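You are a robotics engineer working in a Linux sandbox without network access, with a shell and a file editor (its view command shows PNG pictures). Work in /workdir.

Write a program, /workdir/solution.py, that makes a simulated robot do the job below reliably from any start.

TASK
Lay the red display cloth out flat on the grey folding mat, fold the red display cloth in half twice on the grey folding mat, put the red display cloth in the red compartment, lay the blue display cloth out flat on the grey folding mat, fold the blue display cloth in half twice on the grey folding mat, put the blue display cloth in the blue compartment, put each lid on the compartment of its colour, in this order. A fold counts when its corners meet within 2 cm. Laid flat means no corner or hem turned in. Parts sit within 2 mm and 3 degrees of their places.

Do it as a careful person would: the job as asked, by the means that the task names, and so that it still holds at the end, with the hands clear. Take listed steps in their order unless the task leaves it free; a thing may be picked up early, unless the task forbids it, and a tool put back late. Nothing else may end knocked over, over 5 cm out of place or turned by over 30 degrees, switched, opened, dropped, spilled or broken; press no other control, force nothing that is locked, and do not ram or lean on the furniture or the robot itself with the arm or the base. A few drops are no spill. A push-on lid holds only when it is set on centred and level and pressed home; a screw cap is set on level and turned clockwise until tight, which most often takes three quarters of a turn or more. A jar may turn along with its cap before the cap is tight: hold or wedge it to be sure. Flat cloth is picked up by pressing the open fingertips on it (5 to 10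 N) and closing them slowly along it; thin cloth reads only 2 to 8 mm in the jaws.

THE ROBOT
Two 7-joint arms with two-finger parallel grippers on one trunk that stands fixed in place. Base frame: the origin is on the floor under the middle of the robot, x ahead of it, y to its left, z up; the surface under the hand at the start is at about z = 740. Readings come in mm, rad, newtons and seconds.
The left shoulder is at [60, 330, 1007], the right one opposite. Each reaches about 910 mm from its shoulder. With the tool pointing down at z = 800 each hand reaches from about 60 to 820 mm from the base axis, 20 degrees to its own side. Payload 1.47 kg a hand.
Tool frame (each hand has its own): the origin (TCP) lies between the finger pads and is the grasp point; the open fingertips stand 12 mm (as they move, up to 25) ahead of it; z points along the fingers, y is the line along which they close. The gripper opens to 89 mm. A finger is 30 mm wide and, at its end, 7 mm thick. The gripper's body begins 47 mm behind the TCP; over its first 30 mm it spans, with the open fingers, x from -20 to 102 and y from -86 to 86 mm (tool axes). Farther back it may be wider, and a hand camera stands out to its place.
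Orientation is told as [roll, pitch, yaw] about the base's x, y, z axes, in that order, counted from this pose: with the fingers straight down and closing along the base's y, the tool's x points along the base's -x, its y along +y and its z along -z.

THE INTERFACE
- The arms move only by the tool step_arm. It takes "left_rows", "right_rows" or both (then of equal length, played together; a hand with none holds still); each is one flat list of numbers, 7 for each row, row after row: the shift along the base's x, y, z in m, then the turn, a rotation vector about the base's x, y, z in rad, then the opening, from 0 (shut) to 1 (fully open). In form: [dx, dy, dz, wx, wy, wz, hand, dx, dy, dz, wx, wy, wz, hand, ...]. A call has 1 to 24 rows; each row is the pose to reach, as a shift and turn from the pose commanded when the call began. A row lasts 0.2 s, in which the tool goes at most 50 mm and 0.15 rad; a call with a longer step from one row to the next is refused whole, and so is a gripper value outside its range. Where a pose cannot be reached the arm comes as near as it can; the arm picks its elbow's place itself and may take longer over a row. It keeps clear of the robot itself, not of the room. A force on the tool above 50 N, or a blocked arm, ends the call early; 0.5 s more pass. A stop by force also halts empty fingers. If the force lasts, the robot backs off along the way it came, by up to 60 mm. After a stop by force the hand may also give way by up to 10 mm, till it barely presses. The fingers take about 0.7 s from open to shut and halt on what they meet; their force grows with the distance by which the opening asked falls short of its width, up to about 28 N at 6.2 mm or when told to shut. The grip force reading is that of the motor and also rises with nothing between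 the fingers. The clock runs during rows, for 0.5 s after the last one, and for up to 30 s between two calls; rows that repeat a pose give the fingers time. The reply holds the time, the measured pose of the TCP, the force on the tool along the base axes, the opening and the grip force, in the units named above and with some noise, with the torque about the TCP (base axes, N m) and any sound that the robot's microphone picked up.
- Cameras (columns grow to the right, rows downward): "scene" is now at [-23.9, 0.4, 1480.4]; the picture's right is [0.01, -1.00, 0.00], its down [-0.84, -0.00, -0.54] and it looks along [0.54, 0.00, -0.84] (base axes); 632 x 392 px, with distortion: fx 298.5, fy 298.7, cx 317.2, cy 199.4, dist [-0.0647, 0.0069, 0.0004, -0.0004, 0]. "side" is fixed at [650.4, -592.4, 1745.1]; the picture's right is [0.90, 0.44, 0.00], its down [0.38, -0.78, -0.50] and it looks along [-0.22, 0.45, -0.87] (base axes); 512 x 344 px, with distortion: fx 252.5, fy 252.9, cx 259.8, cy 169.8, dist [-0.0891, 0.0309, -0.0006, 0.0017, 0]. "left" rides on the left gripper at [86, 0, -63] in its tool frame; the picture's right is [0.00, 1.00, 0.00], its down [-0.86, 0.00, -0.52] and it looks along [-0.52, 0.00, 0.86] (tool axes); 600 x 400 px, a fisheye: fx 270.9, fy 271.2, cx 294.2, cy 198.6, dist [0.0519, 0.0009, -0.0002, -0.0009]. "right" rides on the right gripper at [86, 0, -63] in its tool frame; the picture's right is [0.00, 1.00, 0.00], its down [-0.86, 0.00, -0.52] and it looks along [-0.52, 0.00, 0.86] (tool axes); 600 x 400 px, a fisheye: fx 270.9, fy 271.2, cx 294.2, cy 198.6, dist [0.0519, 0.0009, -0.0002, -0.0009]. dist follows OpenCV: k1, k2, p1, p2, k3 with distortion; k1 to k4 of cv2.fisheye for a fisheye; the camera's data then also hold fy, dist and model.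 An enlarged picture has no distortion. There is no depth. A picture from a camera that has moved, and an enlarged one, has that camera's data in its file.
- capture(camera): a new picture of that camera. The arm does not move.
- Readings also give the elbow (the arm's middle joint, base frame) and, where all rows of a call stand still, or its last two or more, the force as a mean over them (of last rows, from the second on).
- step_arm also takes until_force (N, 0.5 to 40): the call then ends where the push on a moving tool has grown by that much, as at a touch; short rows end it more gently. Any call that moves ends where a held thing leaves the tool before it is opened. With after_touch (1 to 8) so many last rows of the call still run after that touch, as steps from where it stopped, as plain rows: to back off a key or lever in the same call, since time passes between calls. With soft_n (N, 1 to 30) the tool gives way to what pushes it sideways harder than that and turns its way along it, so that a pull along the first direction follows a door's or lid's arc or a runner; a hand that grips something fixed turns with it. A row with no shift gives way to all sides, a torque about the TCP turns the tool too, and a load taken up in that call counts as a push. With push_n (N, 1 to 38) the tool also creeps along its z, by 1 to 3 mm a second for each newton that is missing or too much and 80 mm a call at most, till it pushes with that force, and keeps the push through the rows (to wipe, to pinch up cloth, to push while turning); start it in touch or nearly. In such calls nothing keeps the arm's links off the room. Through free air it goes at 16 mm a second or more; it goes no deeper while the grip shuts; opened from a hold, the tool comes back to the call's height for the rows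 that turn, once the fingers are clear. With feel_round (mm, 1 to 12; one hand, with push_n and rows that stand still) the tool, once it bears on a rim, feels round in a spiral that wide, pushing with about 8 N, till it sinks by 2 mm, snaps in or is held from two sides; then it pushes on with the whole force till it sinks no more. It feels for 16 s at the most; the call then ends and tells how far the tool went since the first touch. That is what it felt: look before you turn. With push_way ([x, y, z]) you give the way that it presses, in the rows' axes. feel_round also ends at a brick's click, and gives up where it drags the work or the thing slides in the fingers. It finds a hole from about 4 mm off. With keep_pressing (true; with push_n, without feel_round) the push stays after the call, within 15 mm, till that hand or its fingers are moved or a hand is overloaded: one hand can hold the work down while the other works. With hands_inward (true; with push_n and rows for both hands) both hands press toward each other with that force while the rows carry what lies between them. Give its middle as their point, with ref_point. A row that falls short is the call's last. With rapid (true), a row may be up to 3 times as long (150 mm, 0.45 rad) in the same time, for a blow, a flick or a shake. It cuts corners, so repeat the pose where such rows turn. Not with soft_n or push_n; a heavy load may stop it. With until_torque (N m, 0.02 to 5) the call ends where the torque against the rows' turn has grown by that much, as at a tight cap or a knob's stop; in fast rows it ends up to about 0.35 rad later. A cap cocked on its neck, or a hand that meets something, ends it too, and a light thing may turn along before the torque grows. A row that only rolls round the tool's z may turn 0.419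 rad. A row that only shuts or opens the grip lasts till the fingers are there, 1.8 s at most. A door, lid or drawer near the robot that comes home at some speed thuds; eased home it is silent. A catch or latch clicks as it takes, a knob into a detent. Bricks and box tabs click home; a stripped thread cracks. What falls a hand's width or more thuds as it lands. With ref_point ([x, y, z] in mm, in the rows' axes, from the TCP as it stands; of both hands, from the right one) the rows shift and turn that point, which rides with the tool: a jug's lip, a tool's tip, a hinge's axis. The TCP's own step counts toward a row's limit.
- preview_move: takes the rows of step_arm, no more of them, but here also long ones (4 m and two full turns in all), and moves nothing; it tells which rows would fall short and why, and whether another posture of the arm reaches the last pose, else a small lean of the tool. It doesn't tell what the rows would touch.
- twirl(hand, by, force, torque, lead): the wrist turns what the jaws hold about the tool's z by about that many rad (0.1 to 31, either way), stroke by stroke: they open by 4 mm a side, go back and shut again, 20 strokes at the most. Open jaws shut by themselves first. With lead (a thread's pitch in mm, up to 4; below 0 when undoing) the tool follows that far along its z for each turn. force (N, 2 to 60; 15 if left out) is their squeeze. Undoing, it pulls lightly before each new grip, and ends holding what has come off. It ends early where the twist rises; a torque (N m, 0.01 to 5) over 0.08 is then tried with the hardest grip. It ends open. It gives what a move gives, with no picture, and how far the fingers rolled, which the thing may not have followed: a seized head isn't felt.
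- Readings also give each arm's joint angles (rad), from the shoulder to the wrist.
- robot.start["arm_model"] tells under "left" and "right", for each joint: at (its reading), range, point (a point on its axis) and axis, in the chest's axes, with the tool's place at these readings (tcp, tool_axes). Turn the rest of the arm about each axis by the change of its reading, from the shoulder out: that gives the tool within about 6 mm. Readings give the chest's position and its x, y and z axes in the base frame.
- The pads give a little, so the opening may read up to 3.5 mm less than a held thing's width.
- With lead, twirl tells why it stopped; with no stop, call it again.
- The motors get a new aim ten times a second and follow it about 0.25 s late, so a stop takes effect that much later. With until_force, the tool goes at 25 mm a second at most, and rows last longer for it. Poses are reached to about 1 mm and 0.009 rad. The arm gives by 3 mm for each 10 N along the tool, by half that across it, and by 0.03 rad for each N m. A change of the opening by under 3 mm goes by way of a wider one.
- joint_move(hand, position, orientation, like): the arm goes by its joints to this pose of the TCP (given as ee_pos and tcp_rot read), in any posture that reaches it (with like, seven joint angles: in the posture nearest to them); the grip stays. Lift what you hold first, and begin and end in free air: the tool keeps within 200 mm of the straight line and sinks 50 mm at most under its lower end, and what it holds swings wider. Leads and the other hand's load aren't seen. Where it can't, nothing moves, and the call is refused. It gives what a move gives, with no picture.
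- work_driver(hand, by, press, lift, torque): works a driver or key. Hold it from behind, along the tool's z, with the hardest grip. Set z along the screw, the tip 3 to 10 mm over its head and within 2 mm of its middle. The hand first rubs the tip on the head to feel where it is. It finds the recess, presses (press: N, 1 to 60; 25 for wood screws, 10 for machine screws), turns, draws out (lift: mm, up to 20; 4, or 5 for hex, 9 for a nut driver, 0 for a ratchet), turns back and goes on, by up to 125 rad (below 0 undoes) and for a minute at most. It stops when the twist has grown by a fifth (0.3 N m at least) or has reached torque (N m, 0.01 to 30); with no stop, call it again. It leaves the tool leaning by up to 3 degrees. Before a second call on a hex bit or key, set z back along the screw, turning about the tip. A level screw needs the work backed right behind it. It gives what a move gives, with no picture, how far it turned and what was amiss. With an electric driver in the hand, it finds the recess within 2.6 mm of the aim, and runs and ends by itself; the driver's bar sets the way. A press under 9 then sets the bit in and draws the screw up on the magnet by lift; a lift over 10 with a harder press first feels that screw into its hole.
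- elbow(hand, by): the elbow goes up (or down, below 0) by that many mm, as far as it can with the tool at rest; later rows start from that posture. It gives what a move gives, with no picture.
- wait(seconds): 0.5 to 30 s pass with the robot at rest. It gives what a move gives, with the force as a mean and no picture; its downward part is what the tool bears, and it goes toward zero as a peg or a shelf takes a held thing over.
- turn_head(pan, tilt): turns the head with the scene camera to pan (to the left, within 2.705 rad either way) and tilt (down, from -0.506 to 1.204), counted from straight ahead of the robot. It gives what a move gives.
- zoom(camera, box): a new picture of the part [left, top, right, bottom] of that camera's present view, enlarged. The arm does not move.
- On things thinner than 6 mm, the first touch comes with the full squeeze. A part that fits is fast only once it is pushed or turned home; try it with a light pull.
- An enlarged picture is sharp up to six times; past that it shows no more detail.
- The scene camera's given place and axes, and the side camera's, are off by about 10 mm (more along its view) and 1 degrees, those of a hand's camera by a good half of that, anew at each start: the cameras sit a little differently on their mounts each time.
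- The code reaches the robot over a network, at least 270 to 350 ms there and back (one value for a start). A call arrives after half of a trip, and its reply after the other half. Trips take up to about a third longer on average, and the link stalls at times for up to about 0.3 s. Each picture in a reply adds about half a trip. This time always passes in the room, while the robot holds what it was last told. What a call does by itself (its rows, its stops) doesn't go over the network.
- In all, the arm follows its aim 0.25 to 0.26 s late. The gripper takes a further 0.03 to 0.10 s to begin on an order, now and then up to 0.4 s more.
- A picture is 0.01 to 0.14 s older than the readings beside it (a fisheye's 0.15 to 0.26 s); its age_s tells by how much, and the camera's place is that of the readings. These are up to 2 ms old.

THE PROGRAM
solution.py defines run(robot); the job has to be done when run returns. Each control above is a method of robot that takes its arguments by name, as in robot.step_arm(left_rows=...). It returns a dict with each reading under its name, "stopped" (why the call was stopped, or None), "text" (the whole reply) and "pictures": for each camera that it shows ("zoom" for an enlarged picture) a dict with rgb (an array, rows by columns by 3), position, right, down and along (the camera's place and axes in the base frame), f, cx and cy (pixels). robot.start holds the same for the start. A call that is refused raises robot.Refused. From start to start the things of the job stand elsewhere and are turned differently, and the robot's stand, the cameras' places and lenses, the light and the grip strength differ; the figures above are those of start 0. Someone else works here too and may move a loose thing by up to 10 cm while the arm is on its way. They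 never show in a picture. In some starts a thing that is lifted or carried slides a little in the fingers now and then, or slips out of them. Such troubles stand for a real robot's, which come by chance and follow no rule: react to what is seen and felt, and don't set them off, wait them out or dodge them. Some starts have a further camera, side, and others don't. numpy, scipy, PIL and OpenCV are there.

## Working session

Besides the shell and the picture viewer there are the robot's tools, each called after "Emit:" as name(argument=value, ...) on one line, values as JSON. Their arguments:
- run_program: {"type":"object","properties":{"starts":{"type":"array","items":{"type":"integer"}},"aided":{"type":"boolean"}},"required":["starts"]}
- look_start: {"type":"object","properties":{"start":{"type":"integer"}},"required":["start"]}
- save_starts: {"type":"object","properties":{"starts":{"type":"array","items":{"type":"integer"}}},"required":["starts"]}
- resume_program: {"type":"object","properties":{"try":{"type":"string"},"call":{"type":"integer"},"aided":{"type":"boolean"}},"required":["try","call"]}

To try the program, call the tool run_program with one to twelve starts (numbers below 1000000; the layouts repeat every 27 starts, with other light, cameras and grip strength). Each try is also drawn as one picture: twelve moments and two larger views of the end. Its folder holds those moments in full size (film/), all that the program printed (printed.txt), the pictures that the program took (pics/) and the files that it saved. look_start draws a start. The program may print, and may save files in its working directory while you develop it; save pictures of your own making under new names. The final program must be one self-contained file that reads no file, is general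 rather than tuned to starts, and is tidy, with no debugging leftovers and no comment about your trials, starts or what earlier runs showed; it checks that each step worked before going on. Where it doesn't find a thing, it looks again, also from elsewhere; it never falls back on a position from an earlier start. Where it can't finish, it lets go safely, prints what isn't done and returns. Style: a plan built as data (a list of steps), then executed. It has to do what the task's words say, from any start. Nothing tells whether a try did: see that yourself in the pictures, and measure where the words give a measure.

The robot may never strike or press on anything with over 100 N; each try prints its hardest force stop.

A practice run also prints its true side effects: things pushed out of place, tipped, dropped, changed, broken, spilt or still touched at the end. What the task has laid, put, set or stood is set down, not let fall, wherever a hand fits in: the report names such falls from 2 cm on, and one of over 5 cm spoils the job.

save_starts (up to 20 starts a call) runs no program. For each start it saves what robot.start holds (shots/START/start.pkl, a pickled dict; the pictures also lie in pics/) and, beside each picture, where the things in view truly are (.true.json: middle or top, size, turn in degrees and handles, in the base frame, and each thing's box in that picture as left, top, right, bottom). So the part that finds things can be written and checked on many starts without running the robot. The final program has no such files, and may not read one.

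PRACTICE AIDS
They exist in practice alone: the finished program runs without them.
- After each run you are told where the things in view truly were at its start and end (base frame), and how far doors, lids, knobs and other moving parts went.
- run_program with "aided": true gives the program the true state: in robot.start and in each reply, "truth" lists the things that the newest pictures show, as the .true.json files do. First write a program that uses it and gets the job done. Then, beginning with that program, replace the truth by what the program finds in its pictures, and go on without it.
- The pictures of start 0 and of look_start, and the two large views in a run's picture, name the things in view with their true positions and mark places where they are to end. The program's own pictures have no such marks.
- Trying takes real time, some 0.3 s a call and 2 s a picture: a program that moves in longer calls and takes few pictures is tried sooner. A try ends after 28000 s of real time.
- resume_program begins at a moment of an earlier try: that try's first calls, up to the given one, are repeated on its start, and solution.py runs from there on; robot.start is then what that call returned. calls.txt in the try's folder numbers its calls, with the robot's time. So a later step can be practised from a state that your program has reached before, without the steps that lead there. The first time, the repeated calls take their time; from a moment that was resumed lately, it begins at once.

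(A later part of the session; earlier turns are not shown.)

View /workdir/pics/m.png

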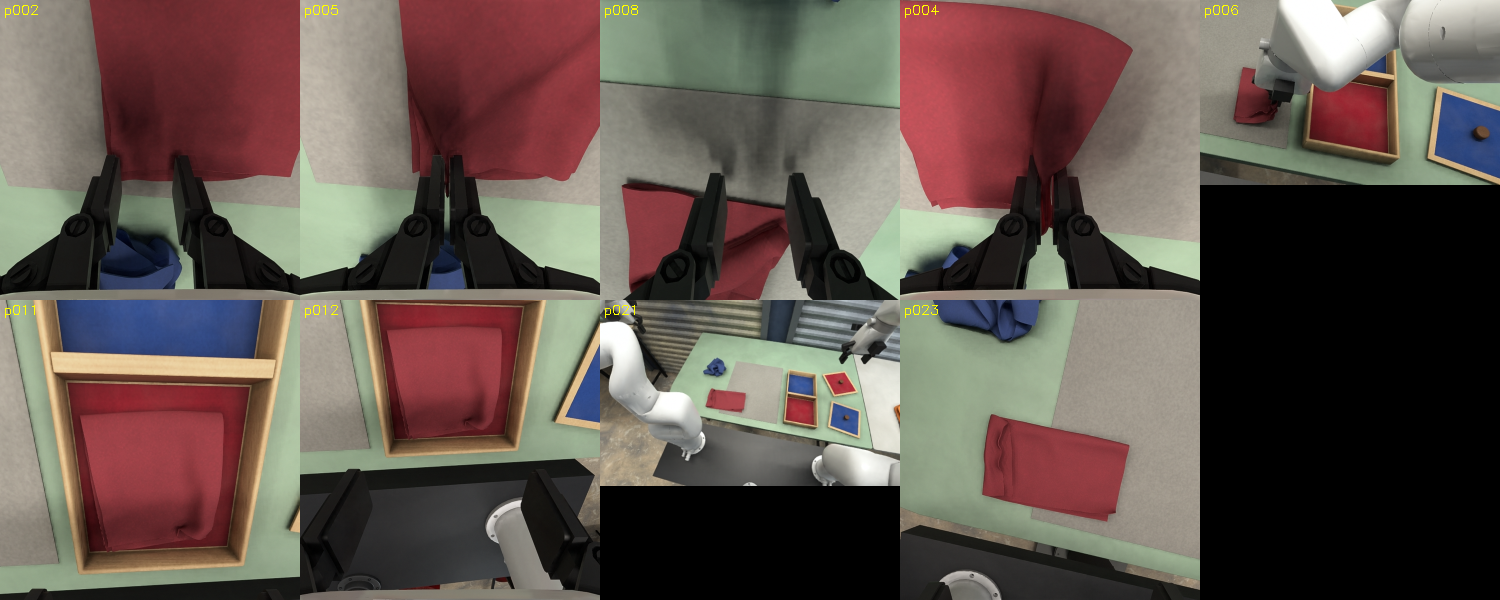

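```bash
cd /workdir; cat build.sh; wc -l dev/head.py dev/motion.py dev/vision.py dev/cloth.py dev/job.py dev/plan.py; cat dev/head.py dev/motion.py
```

```text
#!/bin/bash
cd /workdir; cat dev/head.py dev/motion.py dev/vision.py dev/cloth.py dev/job.py dev/plan.py "$@" > solution.py; python3 -m py_compile solution.py && python3 dev/names.py
   72 dev/head.py
  239 dev/motion.py
  377 dev/vision.py
  186 dev/cloth.py
  711 dev/job.py
   35 dev/plan.py
 1620 total
"""Flattens, folds and boxes two display cloths, then puts the lids on their compartments.

Lengths are in mm and angles in rad, in the robot's base frame.
"""
from collections import Counter, namedtuple
from contextlib import suppress
from copy import copy
from itertools import permutations, product

import cv2
import numpy as np
from scipy.ndimage import gaussian_filter1d, minimum_filter1d
from scipy.optimize import least_squares
from scipy.signal import find_peaks
from scipy.spatial.distance import cdist, pdist
from scipy.spatial.transform import Rotation

# The things of the job
COLOURS = ("red", "blue")
TABLE_Z = 740.0
MAT_SIZE, MAT_Z = (400.0, 330.0), TABLE_Z + 2
BOX_SIZE, BOX_FLOOR, BOX_TOP = (352.0, 176.0), TABLE_Z + 6, TABLE_Z + 44
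COMPARTMENT_SIDE, COMPARTMENT_AT = 164.0, {"red": (-88.0, 0.0), "blue": (88.0, 0.0)}
INLAY_SIDE, LID_THICKNESS, PLUG_DEPTH = 149.0, 12.0, 6.0
CLOTH_SIDE, CORNERS_MEET = 250.0, 20.0
CLEAR_Z = TABLE_Z + 95

# The robot
HANDS = ("left", "right")
SIDE = {"left": 1.0, "right": -1.0}
OTHER = {"left": "right", "right": "left", "red": "blue", "blue": "red"}
FULL_OPENING, FINGER_AHEAD, FINGER_WIDTH, FINGER_THICKNESS = 89.0, 26.0, 30.0, 7.0
CAMERA_AT = np.array([86.0, 0.0, -63.0])
CAMERA_AXES = np.array([[0.0, 1.0, 0.0], [-0.857, 0.0, -0.516], [-0.516, 0.0, 0.857]])
WRIST_BEHIND, WRIST_ASIDE, WRIST_REACH, WRIST_ROLL = 247.0, 76.0, 634.0, 2.55
NEAREST_REACH, WOUND_UP = 265.0, 0.7
HAND_BALLS = np.array([[0, 0, 5, 32], [0, 35, -55, 32], [0, -35, -55, 32], [0, 0, -110, 54], [0, 0, -165, 54],
                       [0, 0, -215, 54], [0, 0, -265, 62], [86, 0, -63, 26], [66, 0, -105, 24], [-62, 0, -150, 28]])
ROW_TIME, ROW_TURN, ROWS_PER_CALL = 0.2, 0.14, 24


class Setback(Exception):
    """A step did not work out."""


class Unfolded(Setback):
    """The cloth has lost its shape and has to be laid out anew."""


def unit(v):
    v = np.asarray(v, float)
    return v / max(np.linalg.norm(v), 1e-9)


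def distance(a, b):
    return float(np.linalg.norm(np.subtract(a, b)))


def heading(v):
    return float(np.arctan2(v[1], v[0]))


def towards(angle):
    return np.array([np.cos(angle), np.sin(angle)])


def across(v):
    return np.array([-v[1], v[0]])


def wrap(angle, period=2 * np.pi):
    return (angle + period / 2) % period - period / 2


# ---------------------------------------------------------------- moving

class Pose:
    """A hand's pose, told by its fingertips: xy is their middle and z their lowest point.

    facing is the bearing of the camera's side of the hand, counted on without wrapping; the fingers close across it.
    lean is the way the fingers point off the vertical, and its length is the angle.
    """

    def __init__(self, xy, z, facing, lean=(0.0, 0.0), opening=0.0):
        self.xy, self.z, self.facing = np.array(xy, float), float(z), float(facing)
        self.lean, self.opening = np.array(lean, float), float(opening)

    @staticmethod
    def of_tool(tcp, turn, near_facing, opening):
        fingers = turn.apply([0, 0, 1])
        lean = unit(fingers[:2]) * np.arccos(np.clip(-fingers[2], -1, 1))
        facing = heading((Rotation.from_rotvec([-lean[1], lean[0], 0]) * turn).apply([1, 0, 0]))
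        return Pose((0, 0), 0, near_facing + wrap(facing - near_facing), lean, opening).with_point_at(np.zeros(3), tcp)

    def but(self, **changes):
        return Pose(**{**vars(self), **changes})

    def shifted(self, xy=(0.0, 0.0), z=0.0):
        return self.but(xy=self.xy + xy, z=self.z + z)

    def blend(self, other, t):
        return Pose(**{name: value + t * (getattr(other, name) - value) for name, value in vars(self).items()})

    def with_point_at(self, tool_point, place):
        shift = place - self.tcp - self.rotation.apply(tool_point)
        return self.shifted(shift[:2], shift[2])

    @property
    def rotation(self):
        return Rotation.from_rotvec([self.lean[1], -self.lean[0], 0]) * Rotation.from_euler("xz", [np.pi, self.facing])

    @property
    def tcp(self):
        axes = self.rotation.as_matrix()
        dip = np.abs(axes[2, :2]) @ [FINGER_WIDTH / 2, min(self.opening, 45) / 2 + FINGER_THICKNESS]
        drawn_back = (self.opening - 18) ** 2 / 390
        return np.array([*self.xy, self.z + dip]) - (FINGER_AHEAD - drawn_back) * axes[:, 2]


def each(poses, change):
    return {hand: change(pose) for hand, pose in poses.items()}


class Arms:
    """Moves the two hands through waypoints, each a dict of poses by hand, and keeps them apart."""

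    def __init__(self, robot):
        self.robot = robot
        self.reading = robot.start
        chest = np.array(robot.start["chest position"])
        self.shoulder = {hand: chest + robot.start["arm_model"][hand]["point"][0] for hand in HANDS}
        self.height_error = dict.fromkeys(HANDS, 0.0)
        self.pose = {}
        for hand in HANDS:
            roll = SIDE[hand] * self.reading[hand + "_joint angles"][6]
            self.pose[hand] = self.measured(hand, self.bearing(hand, self.reading[hand + "_ee_pos"][:2]) + roll)

    def bearing(self, hand, xy):
        return heading(xy - self.shoulder[hand][:2])

    def range_to(self, hand, xy):
        return distance(xy, self.shoulder[hand][:2])

    def width(self, hand):
        return self.reading[hand + "_grip_width"]

    def tool_frame(self, hand):
        turn = Rotation.from_euler("xyz", self.reading[hand + "_tcp_rot"]) * Rotation.from_euler("y", np.pi)
        return np.array(self.reading[hand + "_ee_pos"], float), turn

    def measured(self, hand, near_facing=None, opening=None):
        near_facing = self.pose[hand].facing if near_facing is None else near_facing
        pose = Pose.of_tool(*self.tool_frame(hand), near_facing, self.width(hand) if opening is None else opening)
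        return pose.shifted(z=-self.height_error[hand])

    def take_bearings(self, hands):
        """Counts further moves from where the hands really are, which takes out the arms' sag."""
        for hand in hands:
            self.pose[hand] = self.measured(hand, opening=self.pose[hand].opening)

    def overreach(self, hand, pose):
        fingers = pose.rotation.apply([0, 0, 1])
        arm = pose.tcp - WRIST_BEHIND * fingers - self.shoulder[hand]
        along = arm @ fingers
        return np.hypot(along, np.linalg.norm(arm - along * fingers) - WRIST_ASIDE) - WRIST_REACH

    def reachable(self, hand, pose):
        """The pose, leaning outward as much as the arm needs to get there."""
        outward = towards(self.bearing(hand, pose.xy))
        for _ in range(12):
            missing = self.overreach(hand, pose)
            if missing <= 1:
                return pose
            pose = pose.but(lean=pose.lean + min(missing / 270, 0.2) * outward)
        raise Setback(f"the {hand} hand cannot reach {np.round(pose.tcp)}")

    def rock(self, hand, poses):
        """The least lean about the fingers' closing line, which keeps both tips down, that puts the poses within reach."""
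        way = towards(poses[0].facing) * np.sign(np.cos(poses[0].facing - self.bearing(hand, poses[0].xy)))
        for angle in np.arange(0, 0.31, 0.02):
            if all(self.overreach(hand, pose.but(lean=pose.lean + angle * way)) < -3 for pose in poses):
                return angle * way
        return None

    def can_face(self, hand, pose):
        return abs(pose.facing - self.bearing(hand, pose.xy)) <= WRIST_ROLL

    def clearance(self, poses):
        """The gap between the two hands with their cameras, wrists and forearms."""
        middles = []
        for hand in HANDS:
            balls = poses[hand].tcp + poses[hand].rotation.apply(HAND_BALLS[:, :3])
            wrist = poses[hand].tcp + poses[hand].rotation.apply([0, 0, -WRIST_BEHIND])
            home = unit((self.shoulder[hand] - wrist) * [1, 1, 0])
            middles.append(np.vstack([balls, wrist + np.outer([76, 150], home)]))
        radii = np.r_[HAND_BALLS[:, 3], 60, 60]
        return (cdist(*middles) - radii - radii[:, None]).min()

    def rows(self, waypoints, speed=240.0, least_rows=1):
        rows = [self.pose]
        for waypoint in waypoints:
            waypoint, fewest = waypoint if isinstance(waypoint, tuple) else (waypoint, least_rows)
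            last = rows[-1]
            goal = {hand: self.reachable(hand, pose) for hand, pose in waypoint.items()}
            count = max(fewest, *(distance(pose.tcp, last[hand].tcp) / (speed * ROW_TIME) for hand, pose in goal.items()),
                        *(np.hypot(pose.facing - last[hand].facing, distance(pose.lean, last[hand].lean)) / ROW_TURN
                          for hand, pose in goal.items()))
            for count in int(np.ceil(count)) + np.array([0, 1, 2, 4, 8, 16]):
                leg = [{**last, **{hand: self.reachable(hand, last[hand].blend(pose, (k + 1) / count))
                                   for hand, pose in goal.items()}} for k in range(count)]
                if all((b[hand].rotation * a[hand].rotation.inv()).magnitude() < 0.149 and distance(a[hand].tcp, b[hand].tcp) < 49.9
                       for a, b in zip([last] + leg, leg) for hand in goal):
                    break
            rows += leg
        return rows[1:]

    def keeps_apart(self, rows):
        return min(map(self.clearance, rows), default=0) >= min(0, self.clearance(self.pose) - 2)

    def play(self, rows, **options):
        """Sends rows to the robot. Returns why they ended early, or None."""
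        hands = [hand for hand in HANDS if any(row[hand] is not self.pose[hand] for row in rows)]
        for first in range(0, len(rows), ROWS_PER_CALL):
            part = rows[first:first + ROWS_PER_CALL]
            numbers = {hand + "_rows": [number for row in part for number in self.numbers(hand, row[hand])] for hand in hands}
            self.reading = self.robot.step_arm(**numbers, **options)
            trouble = self.reading["stopped"] or ("out of reach" if "out of reach" in self.reading["text"] else None)
            self.pose = dict(part[-1])
            if trouble or "push_n" in options:
                for hand in hands:
                    self.pose[hand] = self.measured(hand, part[len(part) // 2][hand].facing, part[-1][hand].opening)
            if trouble:
                return trouble
        return None

    def numbers(self, hand, pose):
        start = self.pose[hand]
        turn = (pose.rotation * start.rotation.inv()).as_rotvec()
        return [float(number) for number in (*(pose.tcp - start.tcp) / 1000, *turn, np.clip(pose.opening / FULL_OPENING, 0, 1))]

    def attempt(self, *waypoints, speed=240.0, least_rows=1, **options):
        """A move that may be stopped. Returns why it was, or None."""
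        rows = self.rows(waypoints, speed, least_rows)
        if not self.keeps_apart(rows):
            raise Setback("the hands would meet")
        return self.play(rows, **options)

    def move(self, *waypoints, **options):
        trouble = self.attempt(*waypoints, **options)
        if trouble:
            raise Setback(f"a move ended early: {trouble}")

    def unwind(self, hand):
        """Brings the elbow back over the arm's line if the joints have wound up. The hand ends where it is."""
        joints, pose = self.reading[hand + "_joint angles"], self.pose[hand]
        if abs(joints[2]) > WOUND_UP or abs(joints[4]) > 2 * WOUND_UP or joints[5] < 0:
            bearing = self.bearing(hand, pose.xy - WRIST_BEHIND * pose.lean)
            like = np.array([-SIDE[hand] * bearing, 0, 0, joints[3], 0, 1.2, SIDE[hand] * (pose.facing - bearing)])
            angles = (pose.rotation * Rotation.from_euler("y", -np.pi)).as_euler("xyz")
            with suppress(self.robot.Refused):
                self.reading = self.robot.joint_move(hand=hand, position=pose.tcp.tolist(), orientation=angles.tolist(), like=like.tolist())
                if self.reading["stopped"]:
                    self.take_bearings([hand])

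    def route(self, goals):
        """Rows that take hands to their goals above everything on the table, and round each other if need be, or None."""
        risen = {hand: self.pose[hand].but(z=max(self.pose[hand].z, CLEAR_Z)) for hand in goals}
        above = each(goals, lambda pose: pose.but(z=max(pose.z, CLEAR_Z)))
        for apart in (0, 50, 100, 160):
            detour = [{hand: pose.shifted((0, SIDE[hand] * apart)) for hand, pose in poses.items()} for poses in (risen, above)]
            making_way = {hand: pose if self.pose[hand].z >= CLEAR_Z else self.pose[hand] for hand, pose in detour[0].items()}
            rows = self.rows([making_way, {hand: pose.but(z=risen[hand].z) for hand, pose in making_way.items()}, *detour, above, goals],
                             least_rows=0)
            if self.keeps_apart(rows):
                return rows
        return None

    def travel(self, goals):
        for hand in goals:
            if self.pose[hand].opening > 0 and self.pose[hand].z > CLEAR_Z + 80 > goals[hand].z:
                self.unwind(hand)
        rows = self.route(goals)
        trouble = "the hands would meet" if rows is None else self.play(rows)
        if trouble:
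            raise Setback(f"a move ended early: {trouble}")

    def approach(self, goals):
        """Travels to the goals, while a hand that has none and holds nothing makes way."""
        idle = {OTHER[hand]: self.aside(OTHER[hand], pose.xy) for hand, pose in goals.items() if self.pose[OTHER[hand]].opening > 0}
        self.travel({**idle, **goals})

    def aside(self, hand, xy):
        """A pose that leaves the room over xy to the other hand. What the hand holds stays level in it."""
        pose = self.pose[hand]
        outward = max(SIDE[hand] * xy[1] + 400, SIDE[hand] * pose.xy[1])
        place = np.array([np.clip(xy[0], 400, 480), SIDE[hand] * np.clip(outward, 200, 680)])
        if pose.opening == 0:
            return pose.but(xy=place, z=TABLE_Z + 200)
        bearing = self.bearing(hand, place)
        return Pose(place, TABLE_Z + 200, np.clip(pose.facing, bearing - 2, bearing + 2), opening=FULL_OPENING)

    def vantage(self, hand, xy, height, facing, offset=(0.0, 0.0)):
        """A pose with the camera aimed at xy from as nearly above xy + offset as the arm allows, clear of the fingers."""
        outward = towards(self.bearing(hand, xy))
        for short in sorted(range(-240, 500, 20), key=abs):
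            slant = short * outward - offset
            lean = 0.28 * towards(facing) + unit(slant) * np.arctan2(np.linalg.norm(slant), height)
            pose = Pose(xy, 0, facing, lean, FULL_OPENING).with_point_at(CAMERA_AT, lifted(xy - slant, TABLE_Z + height))
            if self.overreach(hand, pose) <= -10 and self.range_to(hand, pose.xy - WRIST_BEHIND * lean) >= NEAREST_REACH:
                return pose
        raise Setback(f"the {hand} hand cannot look at {np.round(xy)}")
```

```bash
cd /workdir; sed -n 1,420p dev/job.py
```

```text
# ---------------------------------------------------------------- the steps

HEAD_TURNS = ((0.0, 0.0), (0.45, 0.0), (-0.45, 0.0), (0.0, -0.3))
EMPTY_WIDTH, PACKET_WIDTH, PROPPED_WIDTH, BUNCHED_WIDTH = 0.6, 2.95, 6.8, 8.8
FLATTEN_ROUNDS = 12
PRESSED_SIDE = RIGHT
STROKE_CLEARANCE = {1: 2.5, 2: 5.5, 4: 4.3}
# A fold goes through stations, each a share of the way and a height. It ends with the hand leaning ahead by lean and the
# fingertips at height over the mat. lead, ahead and to the left, makes up for what the hem falls short when it is let go.
FOLD_RISE, FOLD_FALL = ((0.1, 36), (0.3, 72), (0.5, 84)), ((0.65, 76), (0.85, 46), (0.97, 20))
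Fold = namedtuple("Fold", "layers lean height lead")
FIRST_FOLD, SECOND_FOLD = Fold(2, 0.0, 10.4, (1, 0)), Fold(4, 0.85, 36, (1, -9))
FROM_OPEN_CORNER, OFF_THE_MIDDLE = 69, 26
# The folded cloth's way into the box: how far short of its place the hand is, and how high over the box's floor.
TO_THE_WALL, OVER_THE_WALL, DOWN_INSIDE = ((185, 41),), ((145, 60), (50, 62)), ((5, 36), (0, 10))
CAMERAS_OUT = {hand: SIDE[hand] * np.pi / 2 for hand in HANDS}
SEATED_Z = BOX_TOP + LID_THICKNESS - PLUG_DEPTH
LID_NUDGES = ((0, 0), (0, 0), (1, 1), (-1, -1), (1, -1), (-1, 1))


class Job:
    """The steps of the plan. Each one checks its result and raises Setback if that isn't right."""

    def __init__(self, robot):
        self.robot = robot
        self.arms = Arms(robot)
        self.eyes = Eyes(robot, self.arms)
        self.mat = self.box = self.work = self.cloth = self.layers = self.view = self.lid_taken_at = None
        self.cloth_outline = {}

    # Finding things

    def head_views(self, xy):
        """Views from the head, the first one aimed at xy and the others round it."""
        for pan, tilt in HEAD_TURNS:
            aim = np.array([heading(xy) + pan, min(np.arctan2(740, np.linalg.norm(xy)), 1.15) + tilt])
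            if distance(aim, self.arms.reading["head pan, tilt"]) > 0.1:
                self.arms.reading = self.robot.turn_head(pan=float(aim[0]), tilt=float(aim[1]))
            yield self.eyes.look("scene")

    def overviews(self, xy, hand):
        """Wide views of the table round xy: from the head, from the hand, then from the head again as it turns."""
        from_head = self.head_views(self.mat.xy)
        yield next(from_head)
        for facing in (-0.8, 0.8):
            yield self.look_down(xy, hand=hand, height=450, facing=self.arms.bearing(hand, xy) + facing)
        yield from from_head

    def look_down(self, xy, radius=None, hand=None, height=410, facing=None, offset=(0.0, 0.0)):
        arms = self.arms
        hand = hand or min(HANDS, key=lambda hand: arms.range_to(hand, xy))
        if facing is None:
            facing = np.clip(arms.pose[hand].facing, arms.bearing(hand, xy) - 1.8, arms.bearing(hand, xy) + 1.8)
        arms.travel({hand: arms.vantage(hand, xy, height, facing, offset), OTHER[hand]: arms.aside(OTHER[hand], xy)})
        return self.eyes.look(hand, ring(xy, radius) if radius else None)

    def survey(self):
        """Finds the mat and uses it to true up the cameras and the fingertips' height."""
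        arms = self.arms
        ahead = np.array([540.0, 0.0])
        arms.travel({hand: arms.aside(hand, ahead).shifted(z=100) for hand in HANDS})
        for view in self.head_views(ahead):
            mat = find_mat(view)
            if mat:
                break
        else:
            raise Setback("the mat is not to be seen")
        pictures = [("scene", self.eyes.look("scene", ring(mat.xy, 290)).picture)]
        for hand in HANDS:
            bearing = arms.bearing(hand, mat.xy)
            for facing in bearing + np.sign(arms.pose[hand].facing - bearing) * np.array([2.0, 0.0, -2.0]):
                pictures.append((hand, self.look_down(mat.xy, 260, hand, 390, facing, 150 * towards(facing)).picture))
        self.mat, seen = self.eyes.calibrate(pictures, mat)
        if min(seen) < 0.3:
            raise Setback("the cameras do not agree about the mat")
        self.work = Spot(*self.mat.at(np.clip(self.mat.local((480, 0)), (-46, -12), (35, 5))), self.mat.yaw)
        hover = {hand: Pose(self.work.at((-60, SIDE[hand] * 95)), MAT_Z + 12, SIDE[hand] * 1.4, opening=30) for hand in HANDS}
        arms.travel(hover)
        for hand, pose in hover.items():
            if not arms.attempt({hand: pose.shifted(z=-24)}, speed=8, until_force=3):
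                raise Setback("the mat was not felt")
            arms.height_error[hand] += arms.pose[hand].z - MAT_Z
            arms.take_bearings([hand])
            arms.move({hand: pose})
        self.see_box()

    def search_cloth(self, colour):
        self.clear_view(self.mat.xy)
        for view in self.overviews(self.mat.at((0, 250)), "left"):
            found = {each_colour: find_cloth(view, each_colour, self.mat.xy, 600, 3, self.box) for each_colour in COLOURS}
            self.cloth_outline.update({name: outline for name, outline in found.items() if outline is not None})
            if found[colour] is not None:
                return found[colour].mean(axis=0)
        return None

    def see_cloth(self, colour, near=None, radius=215, **vantage):
        """Looks at the cloth from above, and searches for it if it is not wholly within the radius.

        The right hand looks if it can: if it made way, it might carry cloth that clings to a finger over the box.
        """
        for missed in range(4):
            near = self.search_cloth(colour) if near is None else near
            if near is None:
                break
            view = self.look_down(near, radius, "right" if self.arms.range_to("right", near) < 700 else "left", **vantage)
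            outline = find_cloth(view, colour, near, radius + 20, 1, self.box)
            if outline is not None and np.linalg.norm(outline - near, axis=1).max() < radius:
                self.cloth_outline[colour], self.cloth, self.view = outline, Cloth(outline), view
                return self.cloth
            if (outline is None and not missed) or missed == 2:
                self.strip_fingers()
            near, radius = None if outline is None else enclosing(outline)[0].xy, 230
        raise Unfolded(f"the {colour} cloth is not to be seen on the table")

    def see_box(self, hand="right"):
        """Measures the box from above, and searches for it if it is not where it was."""
        for _ in range(3):
            if self.box is None:
                self.clear_view(self.mat.at((0, -200)))
                sights = (find_box(view, self.mat.xy) for view in self.overviews(self.mat.at((0, -280)), hand))
                self.box = next((box for box, seen in sights if seen > 0.55), None)
            if self.box:
                view = self.look_down(self.box.xy, 230, hand, 380, self.facing_along(hand, self.box.xy, self.box.yaw + np.pi / 2))
                box, seen = BOX.fit(view, self.box)
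                self.box = box if seen > 0.65 else None
            if self.box:
                return view
        raise Setback("the box is not to be seen")

    def box_stands(self, leeway):
        """Whether the head still sees the box where it was measured."""
        box, seen = BOX.fit(self.eyes.look("scene", ring(self.box.xy, 230)), self.box, (10, 4))
        return seen > 0.3 and distance(box.xy, self.box.xy) < leeway and abs(box.yaw - self.box.yaw) < leeway / 170

    def clear_view(self, xy):
        self.arms.travel({hand: self.arms.aside(hand, xy).shifted(z=130) for hand in HANDS})

    def facing_along(self, hand, xy, direction):
        bearing = self.arms.bearing(hand, xy)
        options = [facing for facing in direction + np.pi * np.arange(-3, 4) if abs(facing - bearing) < WRIST_ROLL - 0.3]
        return min(options, key=lambda facing: abs(facing - self.arms.pose[hand].facing))

    # Handling cloth

    def ground(self, xy):
        return MAT_Z if (np.abs(self.mat.local(xy)) < MAT.size / 2 + 22).all() else TABLE_Z

    def astride(self, grip, facing):
        """The pose with one finger on the cloth and the other beside its hem."""
        depth, margin, _, tilt, *_ = grip.pinch
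        xy = grip.xy + grip.inward * (depth - margin) / 2
        facing += wrap(heading(grip.inward) + np.pi / 2 - facing, np.pi)
        return Pose(xy, self.ground(xy), facing, tilt * grip.inward, depth + margin)

    @staticmethod
    def closed(grip, pose):
        """The pose in which the fingers meet that began astride the grip."""
        return pose.shifted(grip.inward * pose.opening * (grip.pinch.meet - 0.5)).but(opening=3.3, lean=grip.inward * grip.pinch.last_tilt)

    def effort(self, hand, grip, pose):
        """How awkward a pinch is for the arm; infinite if it is too much so, or if the box or the mat's edge is in the way."""
        rock = self.arms.rock(hand, [pose, self.closed(grip, pose)])
        fits = (rock is not None and self.arms.range_to(hand, pose.xy) > NEAREST_REACH and self.arms.can_face(hand, pose)
                and not self.stubs_on_box(grip, pose) and not self.stubs_on_mat(grip))
        return 6 * np.linalg.norm(rock) if fits else np.inf

    def stubs_on_box(self, grip, pose):
        room = 20 + 25 * np.abs(self.box.axes @ grip.inward)
        return grip.pinch.meet != PLEAT.meet and (np.abs(self.box.local(pose.xy)) < BOX.size / 2 + room).all()

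    def stubs_on_mat(self, grip):
        """Whether the inner finger would begin on the table and run into the mat's edge."""
        first, last = ((np.abs(self.mat.local(grip.xy + depth * grip.inward + np.outer((-0.5, 0.5), FINGER_WIDTH * across(grip.inward))))
                        - MAT.size / 2).max(axis=1).min() for depth in (grip.pinch.depth, -grip.pinch.margin))
        return first > -5 and last < min(4, first - 3)

    def deal_out(self, grips):
        """Gives the grips to the hands. Returns the grips and poses by hand, or None if the arms can't take them."""
        options = []
        if len(grips) == 1:
            for hand, extra in (("left", 0), ("right", 4)):
                pose = self.astride(grips[0], self.facing_along(hand, grips[0].xy, heading(grips[0].inward) + np.pi / 2))
                options.append((self.effort(hand, grips[0], pose) + extra, {hand: grips[0]}, {hand: pose}))
        for (left, right), cameras_out in product(permutations(grips, 2), product((1, -1), repeat=2)):
            turn = wrap(heading(left.xy - right.xy) - np.pi / 2)
            dealt = {"left": left, "right": right}
            poses = {hand: self.astride(dealt[hand], turn + out * SIDE[hand] * np.pi / 2) for hand, out in zip(HANDS, cameras_out)}
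            if abs(turn) < 2.0 and self.arms.clearance(poses) > 14:
                effort = sum(self.effort(hand, dealt[hand], poses[hand]) for hand in HANDS)
                with suppress(Setback):
                    if effort < np.inf and self.arms.route(self.pinch_stages(dealt, poses)[0]):
                        options.append((effort + abs(turn) - 0.3 * sum(cameras_out), dealt, poses))
        effort, *best = min(options, key=lambda option: option[0], default=(np.inf,))
        return best if effort < np.inf else None

    def pinch_stages(self, grips, poses):
        """The poses of a pinch, each by hand: above the cloth, pressed on it, and with the fingers met."""
        arms = self.arms
        above, pressed, met = {}, {}, {}
        for hand, pose in poses.items():
            stages = [pose, pose, self.closed(grips[hand], pose)]
            rock = arms.rock(hand, stages)
            if rock is None or self.stubs_on_box(grips[hand], pose):
                raise Unfolded("the cloth lies out of reach")
            press = grips[hand].pinch.skim or -2 - arms.range_to(hand, pose.xy) / 130
            above[hand], pressed[hand], met[hand] = (stage.but(lean=stage.lean + rock).shifted(30 * rock, z)
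                                                     for stage, z in zip(stages, (20, press, press)))
        return above, pressed, met

    def pinch(self, grips, poses):
        """Presses the fingers down astride the hem, closes them slowly and lifts it a little."""
        arms = self.arms
        above, pressed, met = self.pinch_stages(grips, poses)
        arms.approach(above)
        arms.take_bearings(poses)
        shut = each(met, lambda pose: pose.but(opening=0).shifted(z=1))
        stopped = arms.attempt((pressed, 5), (met, max(pose.opening for pose in poses.values()) / 4),
                               (each(met, lambda pose: pose.shifted(z=1)), 3))
        for shift in (3, 6, -3):
            propped = {hand: pose.shifted(grips[hand].inward * shift) for hand, pose in met.items()
                       if arms.width(hand) > PROPPED_WIDTH and grips[hand].pinch.meet == 0}
            if stopped or propped:
                shut.update(each(propped, lambda pose: pose.but(opening=0)))
                closing = {hand: pose.but(opening=met[hand].opening) for hand, pose in shut.items()}
                stopped = arms.attempt(({**closing, **each(propped, lambda pose: pose.but(opening=17).shifted(z=1))}, 3), (closing, 4))
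        raised = {hand: pose.shifted(grips[hand].inward * 12 * abs(grips[hand].pinch.meet - 0.5), 24) for hand, pose in shut.items()}
        if arms.attempt(shut, (shut, 3), raised, speed=80):
            arms.move(raised, least_rows=2)
        self.check_holding(poses)

    def check_holding(self, hands):
        if min(map(self.arms.width, hands)) < EMPTY_WIDTH:
            raise Setback("the cloth is not in the fingers")

    def release(self, hands, away, opening=16):
        """Opens the fingers a little and draws them off the hem."""
        self.check_holding(hands)
        opened = {hand: self.arms.pose[hand].shifted(3 * away).but(opening=opening) for hand in hands}
        self.arms.move((opened, 3), (each(opened, lambda pose: pose.shifted(8 * away - 35 * pose.lean, 40 - 20 * np.linalg.norm(pose.lean))), 3))

    def put_back(self, grips, layers):
        """Sets a hem that was badly pinched down again and strokes it flat."""
        way = unit(sum(grip.inward for grip in grips.values()))
        held = {hand: self.arms.pose[hand].shifted(-6 * way).but(z=MAT_Z + 10, lean=(0, 0)) for hand in grips}
        self.arms.move(held, least_rows=2)
        self.release(grips, -way, 22)
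        self.stroke(grips, each(held, lambda pose: pose.facing), layers, 17 + max(grip.pinch.depth for grip in grips.values()))

    def stroke(self, hems, facings, layers, length=40):
        """Pins the cloth with one finger while the other one, just clear of it, strokes the hem out flat."""
        arms = self.arms

        def spread(opening, clear=STROKE_CLEARANCE[layers]):
            lean = min(clear / (opening + FINGER_THICKNESS + 2), 0.2)
            return {hand: Pose(hem.xy + hem.inward * (length + 11 - opening / 2), MAT_Z + 1.6 * layers - 2.2,
                               self.astride(hem, facings[hand]).facing, -lean * hem.inward, opening) for hand, hem in hems.items()}

        above = each(spread(length / 4), lambda pose: pose.shifted(z=34))
        if max(distance(pose.xy, arms.pose[hand].xy) for hand, pose in above.items()) < 90:
            arms.move(above, least_rows=3)
        else:
            arms.approach(above)
        arms.take_bearings(hems)
        peeled = spread(length + 16, 8)
        arms.move((spread(length / 4), 4), spread(0.43 * length), spread(0.68 * length), spread(length - 4), spread(length, 0),
                  (spread(length, 0), 4), spread(length + 3, 6), peeled, (each(peeled, lambda pose: pose.shifted(z=32)), 4), least_rows=2)

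    def smooth_corners(self, cloth):
        """Strokes out the corners that are turned in, from behind their flaps, or else the hem that was last held."""
        cuts = cloth.corners_cut()
        if cuts.max() < CUT_CORNER - 1:
            self.stroke({hand: cloth.side_grip(NEAR, SIDE[hand] * 15) for hand in HANDS}, CAMERAS_OUT, 1)
        for hand, k in (("left", NEAR_LEFT), ("left", FAR_LEFT), ("right", FAR_RIGHT), ("right", NEAR_RIGHT)):
            if cuts[k] >= CUT_CORNER - 1:
                corner, length = cloth.corners()[k], np.clip(2.7 * cuts[k] + 8, 40, 72)
                inward = unit(cloth.middle - corner)
                self.stroke({hand: Grip(corner + max(0, 2 * cuts[k] - 48) * inward, inward)}, CAMERAS_OUT, 1, length)

    def let_go(self):
        """Sets down whatever the hands still hold, a lid where it came from and cloth on the mat, and opens them."""
        arms = self.arms
        holding = {hand: pose for hand, pose in arms.pose.items() if pose.opening == 0 and arms.width(hand) >= EMPTY_WIDTH}
        with suppress(Setback, self.robot.Refused):
            if holding and self.lid_taken_at:
                arms.travel({"right": self.lid_taken_at.shifted(z=15)})
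                arms.attempt({"right": self.lid_taken_at.shifted(z=-2)}, speed=20, until_force=4)
            elif holding:
                inward = self.mat.axes[1] * max(0, -110 - min(self.mat.local(pose.xy)[1] for pose in holding.values()))
                if inward.any():
                    arms.travel(each(arms.pose, lambda pose: pose.shifted(inward).but(z=max(pose.z, CLEAR_Z))))
                arms.attempt(each(holding, lambda pose: pose.shifted(inward).but(z=MAT_Z + 12)), speed=120)
        self.lid_taken_at = None
        arms.attempt(each(arms.pose, lambda pose: pose.but(opening=max(pose.opening, 40)).shifted(z=4)), least_rows=3)

    def strip_fingers(self):
        """Frees cloth that may have caught on a finger: each hand trails over the mat and lifts off while the other presses."""
        arms = self.arms
        for hand in HANDS:
            other, side = OTHER[hand], SIDE[hand]
            high = Pose(self.work.at((0, -side * 130)), MAT_Z + 1.4 * CLOTH_SIDE, CAMERAS_OUT[hand], opening=30)
            low = high.but(xy=self.work.at((0, side * 115)), z=MAT_Z + 12)
            pin = Pose(self.work.at((0, -side * 92)), MAT_Z - 4, CAMERAS_OUT[other], opening=30)
            arms.approach({hand: high})
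            arms.move({hand: high.shifted(z=-130)}, {hand: low})
            arms.travel({other: pin.shifted(z=30)})
            arms.attempt({other: pin}, speed=15, until_force=5)
            arms.attempt({hand: low.shifted(z=230)}, until_force=8)

    # Laying out flat

    def lay_flat(self, colour):
        """Hangs the cloth from ever better grips and drags it down on the mat till it lies flat."""
        near, let_go, spreads, misses = None, [], [], 0
        for done in range(FLATTEN_ROUNDS):
            cloth = self.see_cloth(colour, near)
            if self.in_the_way(OTHER[colour]):
                self.pull_aside(OTHER[colour])
                cloth = self.see_cloth(colour)
            if cloth.lies_open() and self.on_mat(cloth) and not cloth.lies_flat(-1):
                self.smooth_corners(cloth)
                cloth = self.see_cloth(colour, cloth.middle)
            if cloth.lies_flat(min(done / 4, 2)) and self.on_mat(cloth):
                return
            options = cloth.pairs(let_go, spreads) + cloth.single_grips([*let_go, *self.cloth_outline.get(OTHER[colour], [])[::10]])
            grips, poses = self.first_to_suit(options, deeper(HEM, misses % 4))
            try:
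                if not done and cloth.lies_folded():
                    spreads, (near, let_go) = [cloth.spread], self.unfold(colour, cloth)
                    continue
                spreads = spreads + [cloth.spread] if len(grips) == 2 else []
                self.pinch(grips, poses)
                near, let_go = self.spread_out() if len(grips) == 2 else self.drag_out(colour, *grips)
                misses = 0
            except Setback as setback:
                print(f"Trying again: {setback}.")
                near = np.mean([self.arms.pose[hand].xy for hand in grips] + [cloth.middle], axis=0)
                let_go, misses = [grip.xy for grip in grips.values()] * 2, misses + 1
                self.let_go()
        raise Setback(f"the {colour} cloth does not come flat")

    def first_to_suit(self, options, pinch=HEM):
        for grips in options:
            dealt = self.deal_out([grip._replace(pinch=pinch) for grip in grips])
            if dealt:
                return dealt
        raise Setback("the cloth lies out of reach")

    def in_the_way(self, colour):
        """Whether the last look showed a cloth that is still to be done on the middle of the mat."""
        top = TopView(self.view, self.work.at((10, 0)), 145, MAT_Z, 3)
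        return colour in self.cloth_outline and any(True for _ in top.patches(colour, 300))

    def pull_aside(self, colour):
        cloth = self.see_cloth(colour)
        grips, poses = self.first_to_suit(sorted(cloth.single_grips([]), key=lambda option: -option[0].xy[1]))
        self.pinch(grips, poses)
        for hand in grips:
            held = self.arms.pose[hand].but(lean=(0, 0))
            goal = held.but(xy=self.work.at((110, 420 if hand == "left" else 200)), z=MAT_Z + 12)
            self.arms.move({hand: held.shifted(z=60)}, {hand: goal.shifted(z=60), OTHER[hand]: self.arms.aside(OTHER[hand], goal.xy)},
                           {hand: goal})
        self.let_go()

    def on_mat(self, cloth, leeway=60):
        """Whether the cloth lies on the mat, and squarely enough before the robot to be folded."""
        turn = wrap(cloth.yaw - self.work.yaw, np.pi / 2)
        return (np.abs(self.mat.local(cloth.outline)) < MAT.size / 2).all() and abs(turn) < 0.3 and distance(cloth.middle, self.work.xy) < leeway

    def unfold(self, colour, cloth):
        """Takes a folded cloth by the corners of its top layers and spreads it. Returns as drag_out does."""
        def take(hand, along, layers):
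            grip = cloth.side_grip(FAR, along, TOP_OF[layers])
            self.pinch({hand: grip}, {hand: self.astride(grip, CAMERAS_OUT[hand])})

        in_four = cloth.spread < 0.4
        try:
            take("right", *((-24, 4) if in_four else (20, 2)))
        except Setback:
            self.let_go()
            take("left", -24, 4 if in_four else 2)
            return self.drag_out(colour, "left")
        if in_four:
            held = self.arms.pose["right"]
            self.arms.move({"right": held.shifted((-20, -70), 50)}, {"right": held.shifted((-30, -205), 30).but(lean=(0, 0))}, speed=150)
        take("left", -20, 3 if in_four else 2)
        return self.spread_out()

    def drag_out(self, colour, hand):
        """Hangs the cloth from one hand and trails it across the mat. Returns its middle and where it was let go."""
        def crowding(lane):
            other = self.cloth_outline.get(OTHER[colour])
            room = np.inf if other is None else cdist(np.linspace(*lane, 9), other).min()
            return max(0, 120 - room) + max(0, self.arms.range_to(hand, lane[1]) - 680) + max(0, 330 - self.arms.range_to(hand, lane[0]))

        side = SIDE[hand]
        start, end = min(((self.mat.at((a, 65 + side * 195)), self.mat.at((b, 65 - side * 160)))
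                          for a in (-60, -100, -140, -20, 20) for b in (-40, -90, -140)), key=crowding)
        way = unit(end - start)
        held = self.arms.pose[hand].but(lean=(0, 0))
        hanging = held.but(xy=start, z=MAT_Z + 1.5 * CLOTH_SIDE, facing=self.facing_along(hand, (start + end) / 2, heading(way) + np.pi / 2))
        self.arms.move({hand: held.shifted(z=120)},
                       {hand: held.blend(hanging, 0.4).but(z=hanging.z), OTHER[hand]: self.arms.aside(OTHER[hand], end)},
                       {hand: hanging})
        self.check_holding([hand])
        self.arms.move({hand: hanging.but(xy=start + 15 * way, z=hanging.z - 60)},
                       {hand: hanging.but(xy=end, z=MAT_Z + 8)}, speed=220)
        self.release([hand], way)
        return end - 0.6 * CLOTH_SIDE * way, [end + 15 * way]

    def spread_out(self):
        """Stretches the cloth between the hands and trails it toward the robot. Returns as drag_out does."""
        arms, work = self.arms, self.work
        held = dict(arms.pose)
        middle, gap = (held["left"].xy + held["right"].xy) / 2, held["left"].xy - held["right"].xy
        turn, span, aside = wrap(work.yaw + np.pi / 2 - heading(gap)), np.linalg.norm(gap) - 8, 0.0
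        facings = {hand: pose.facing + turn + wrap(work.yaw + np.pi / 2 - pose.facing - turn, np.pi) for hand, pose in held.items()}

        def abreast(ahead, height):
```

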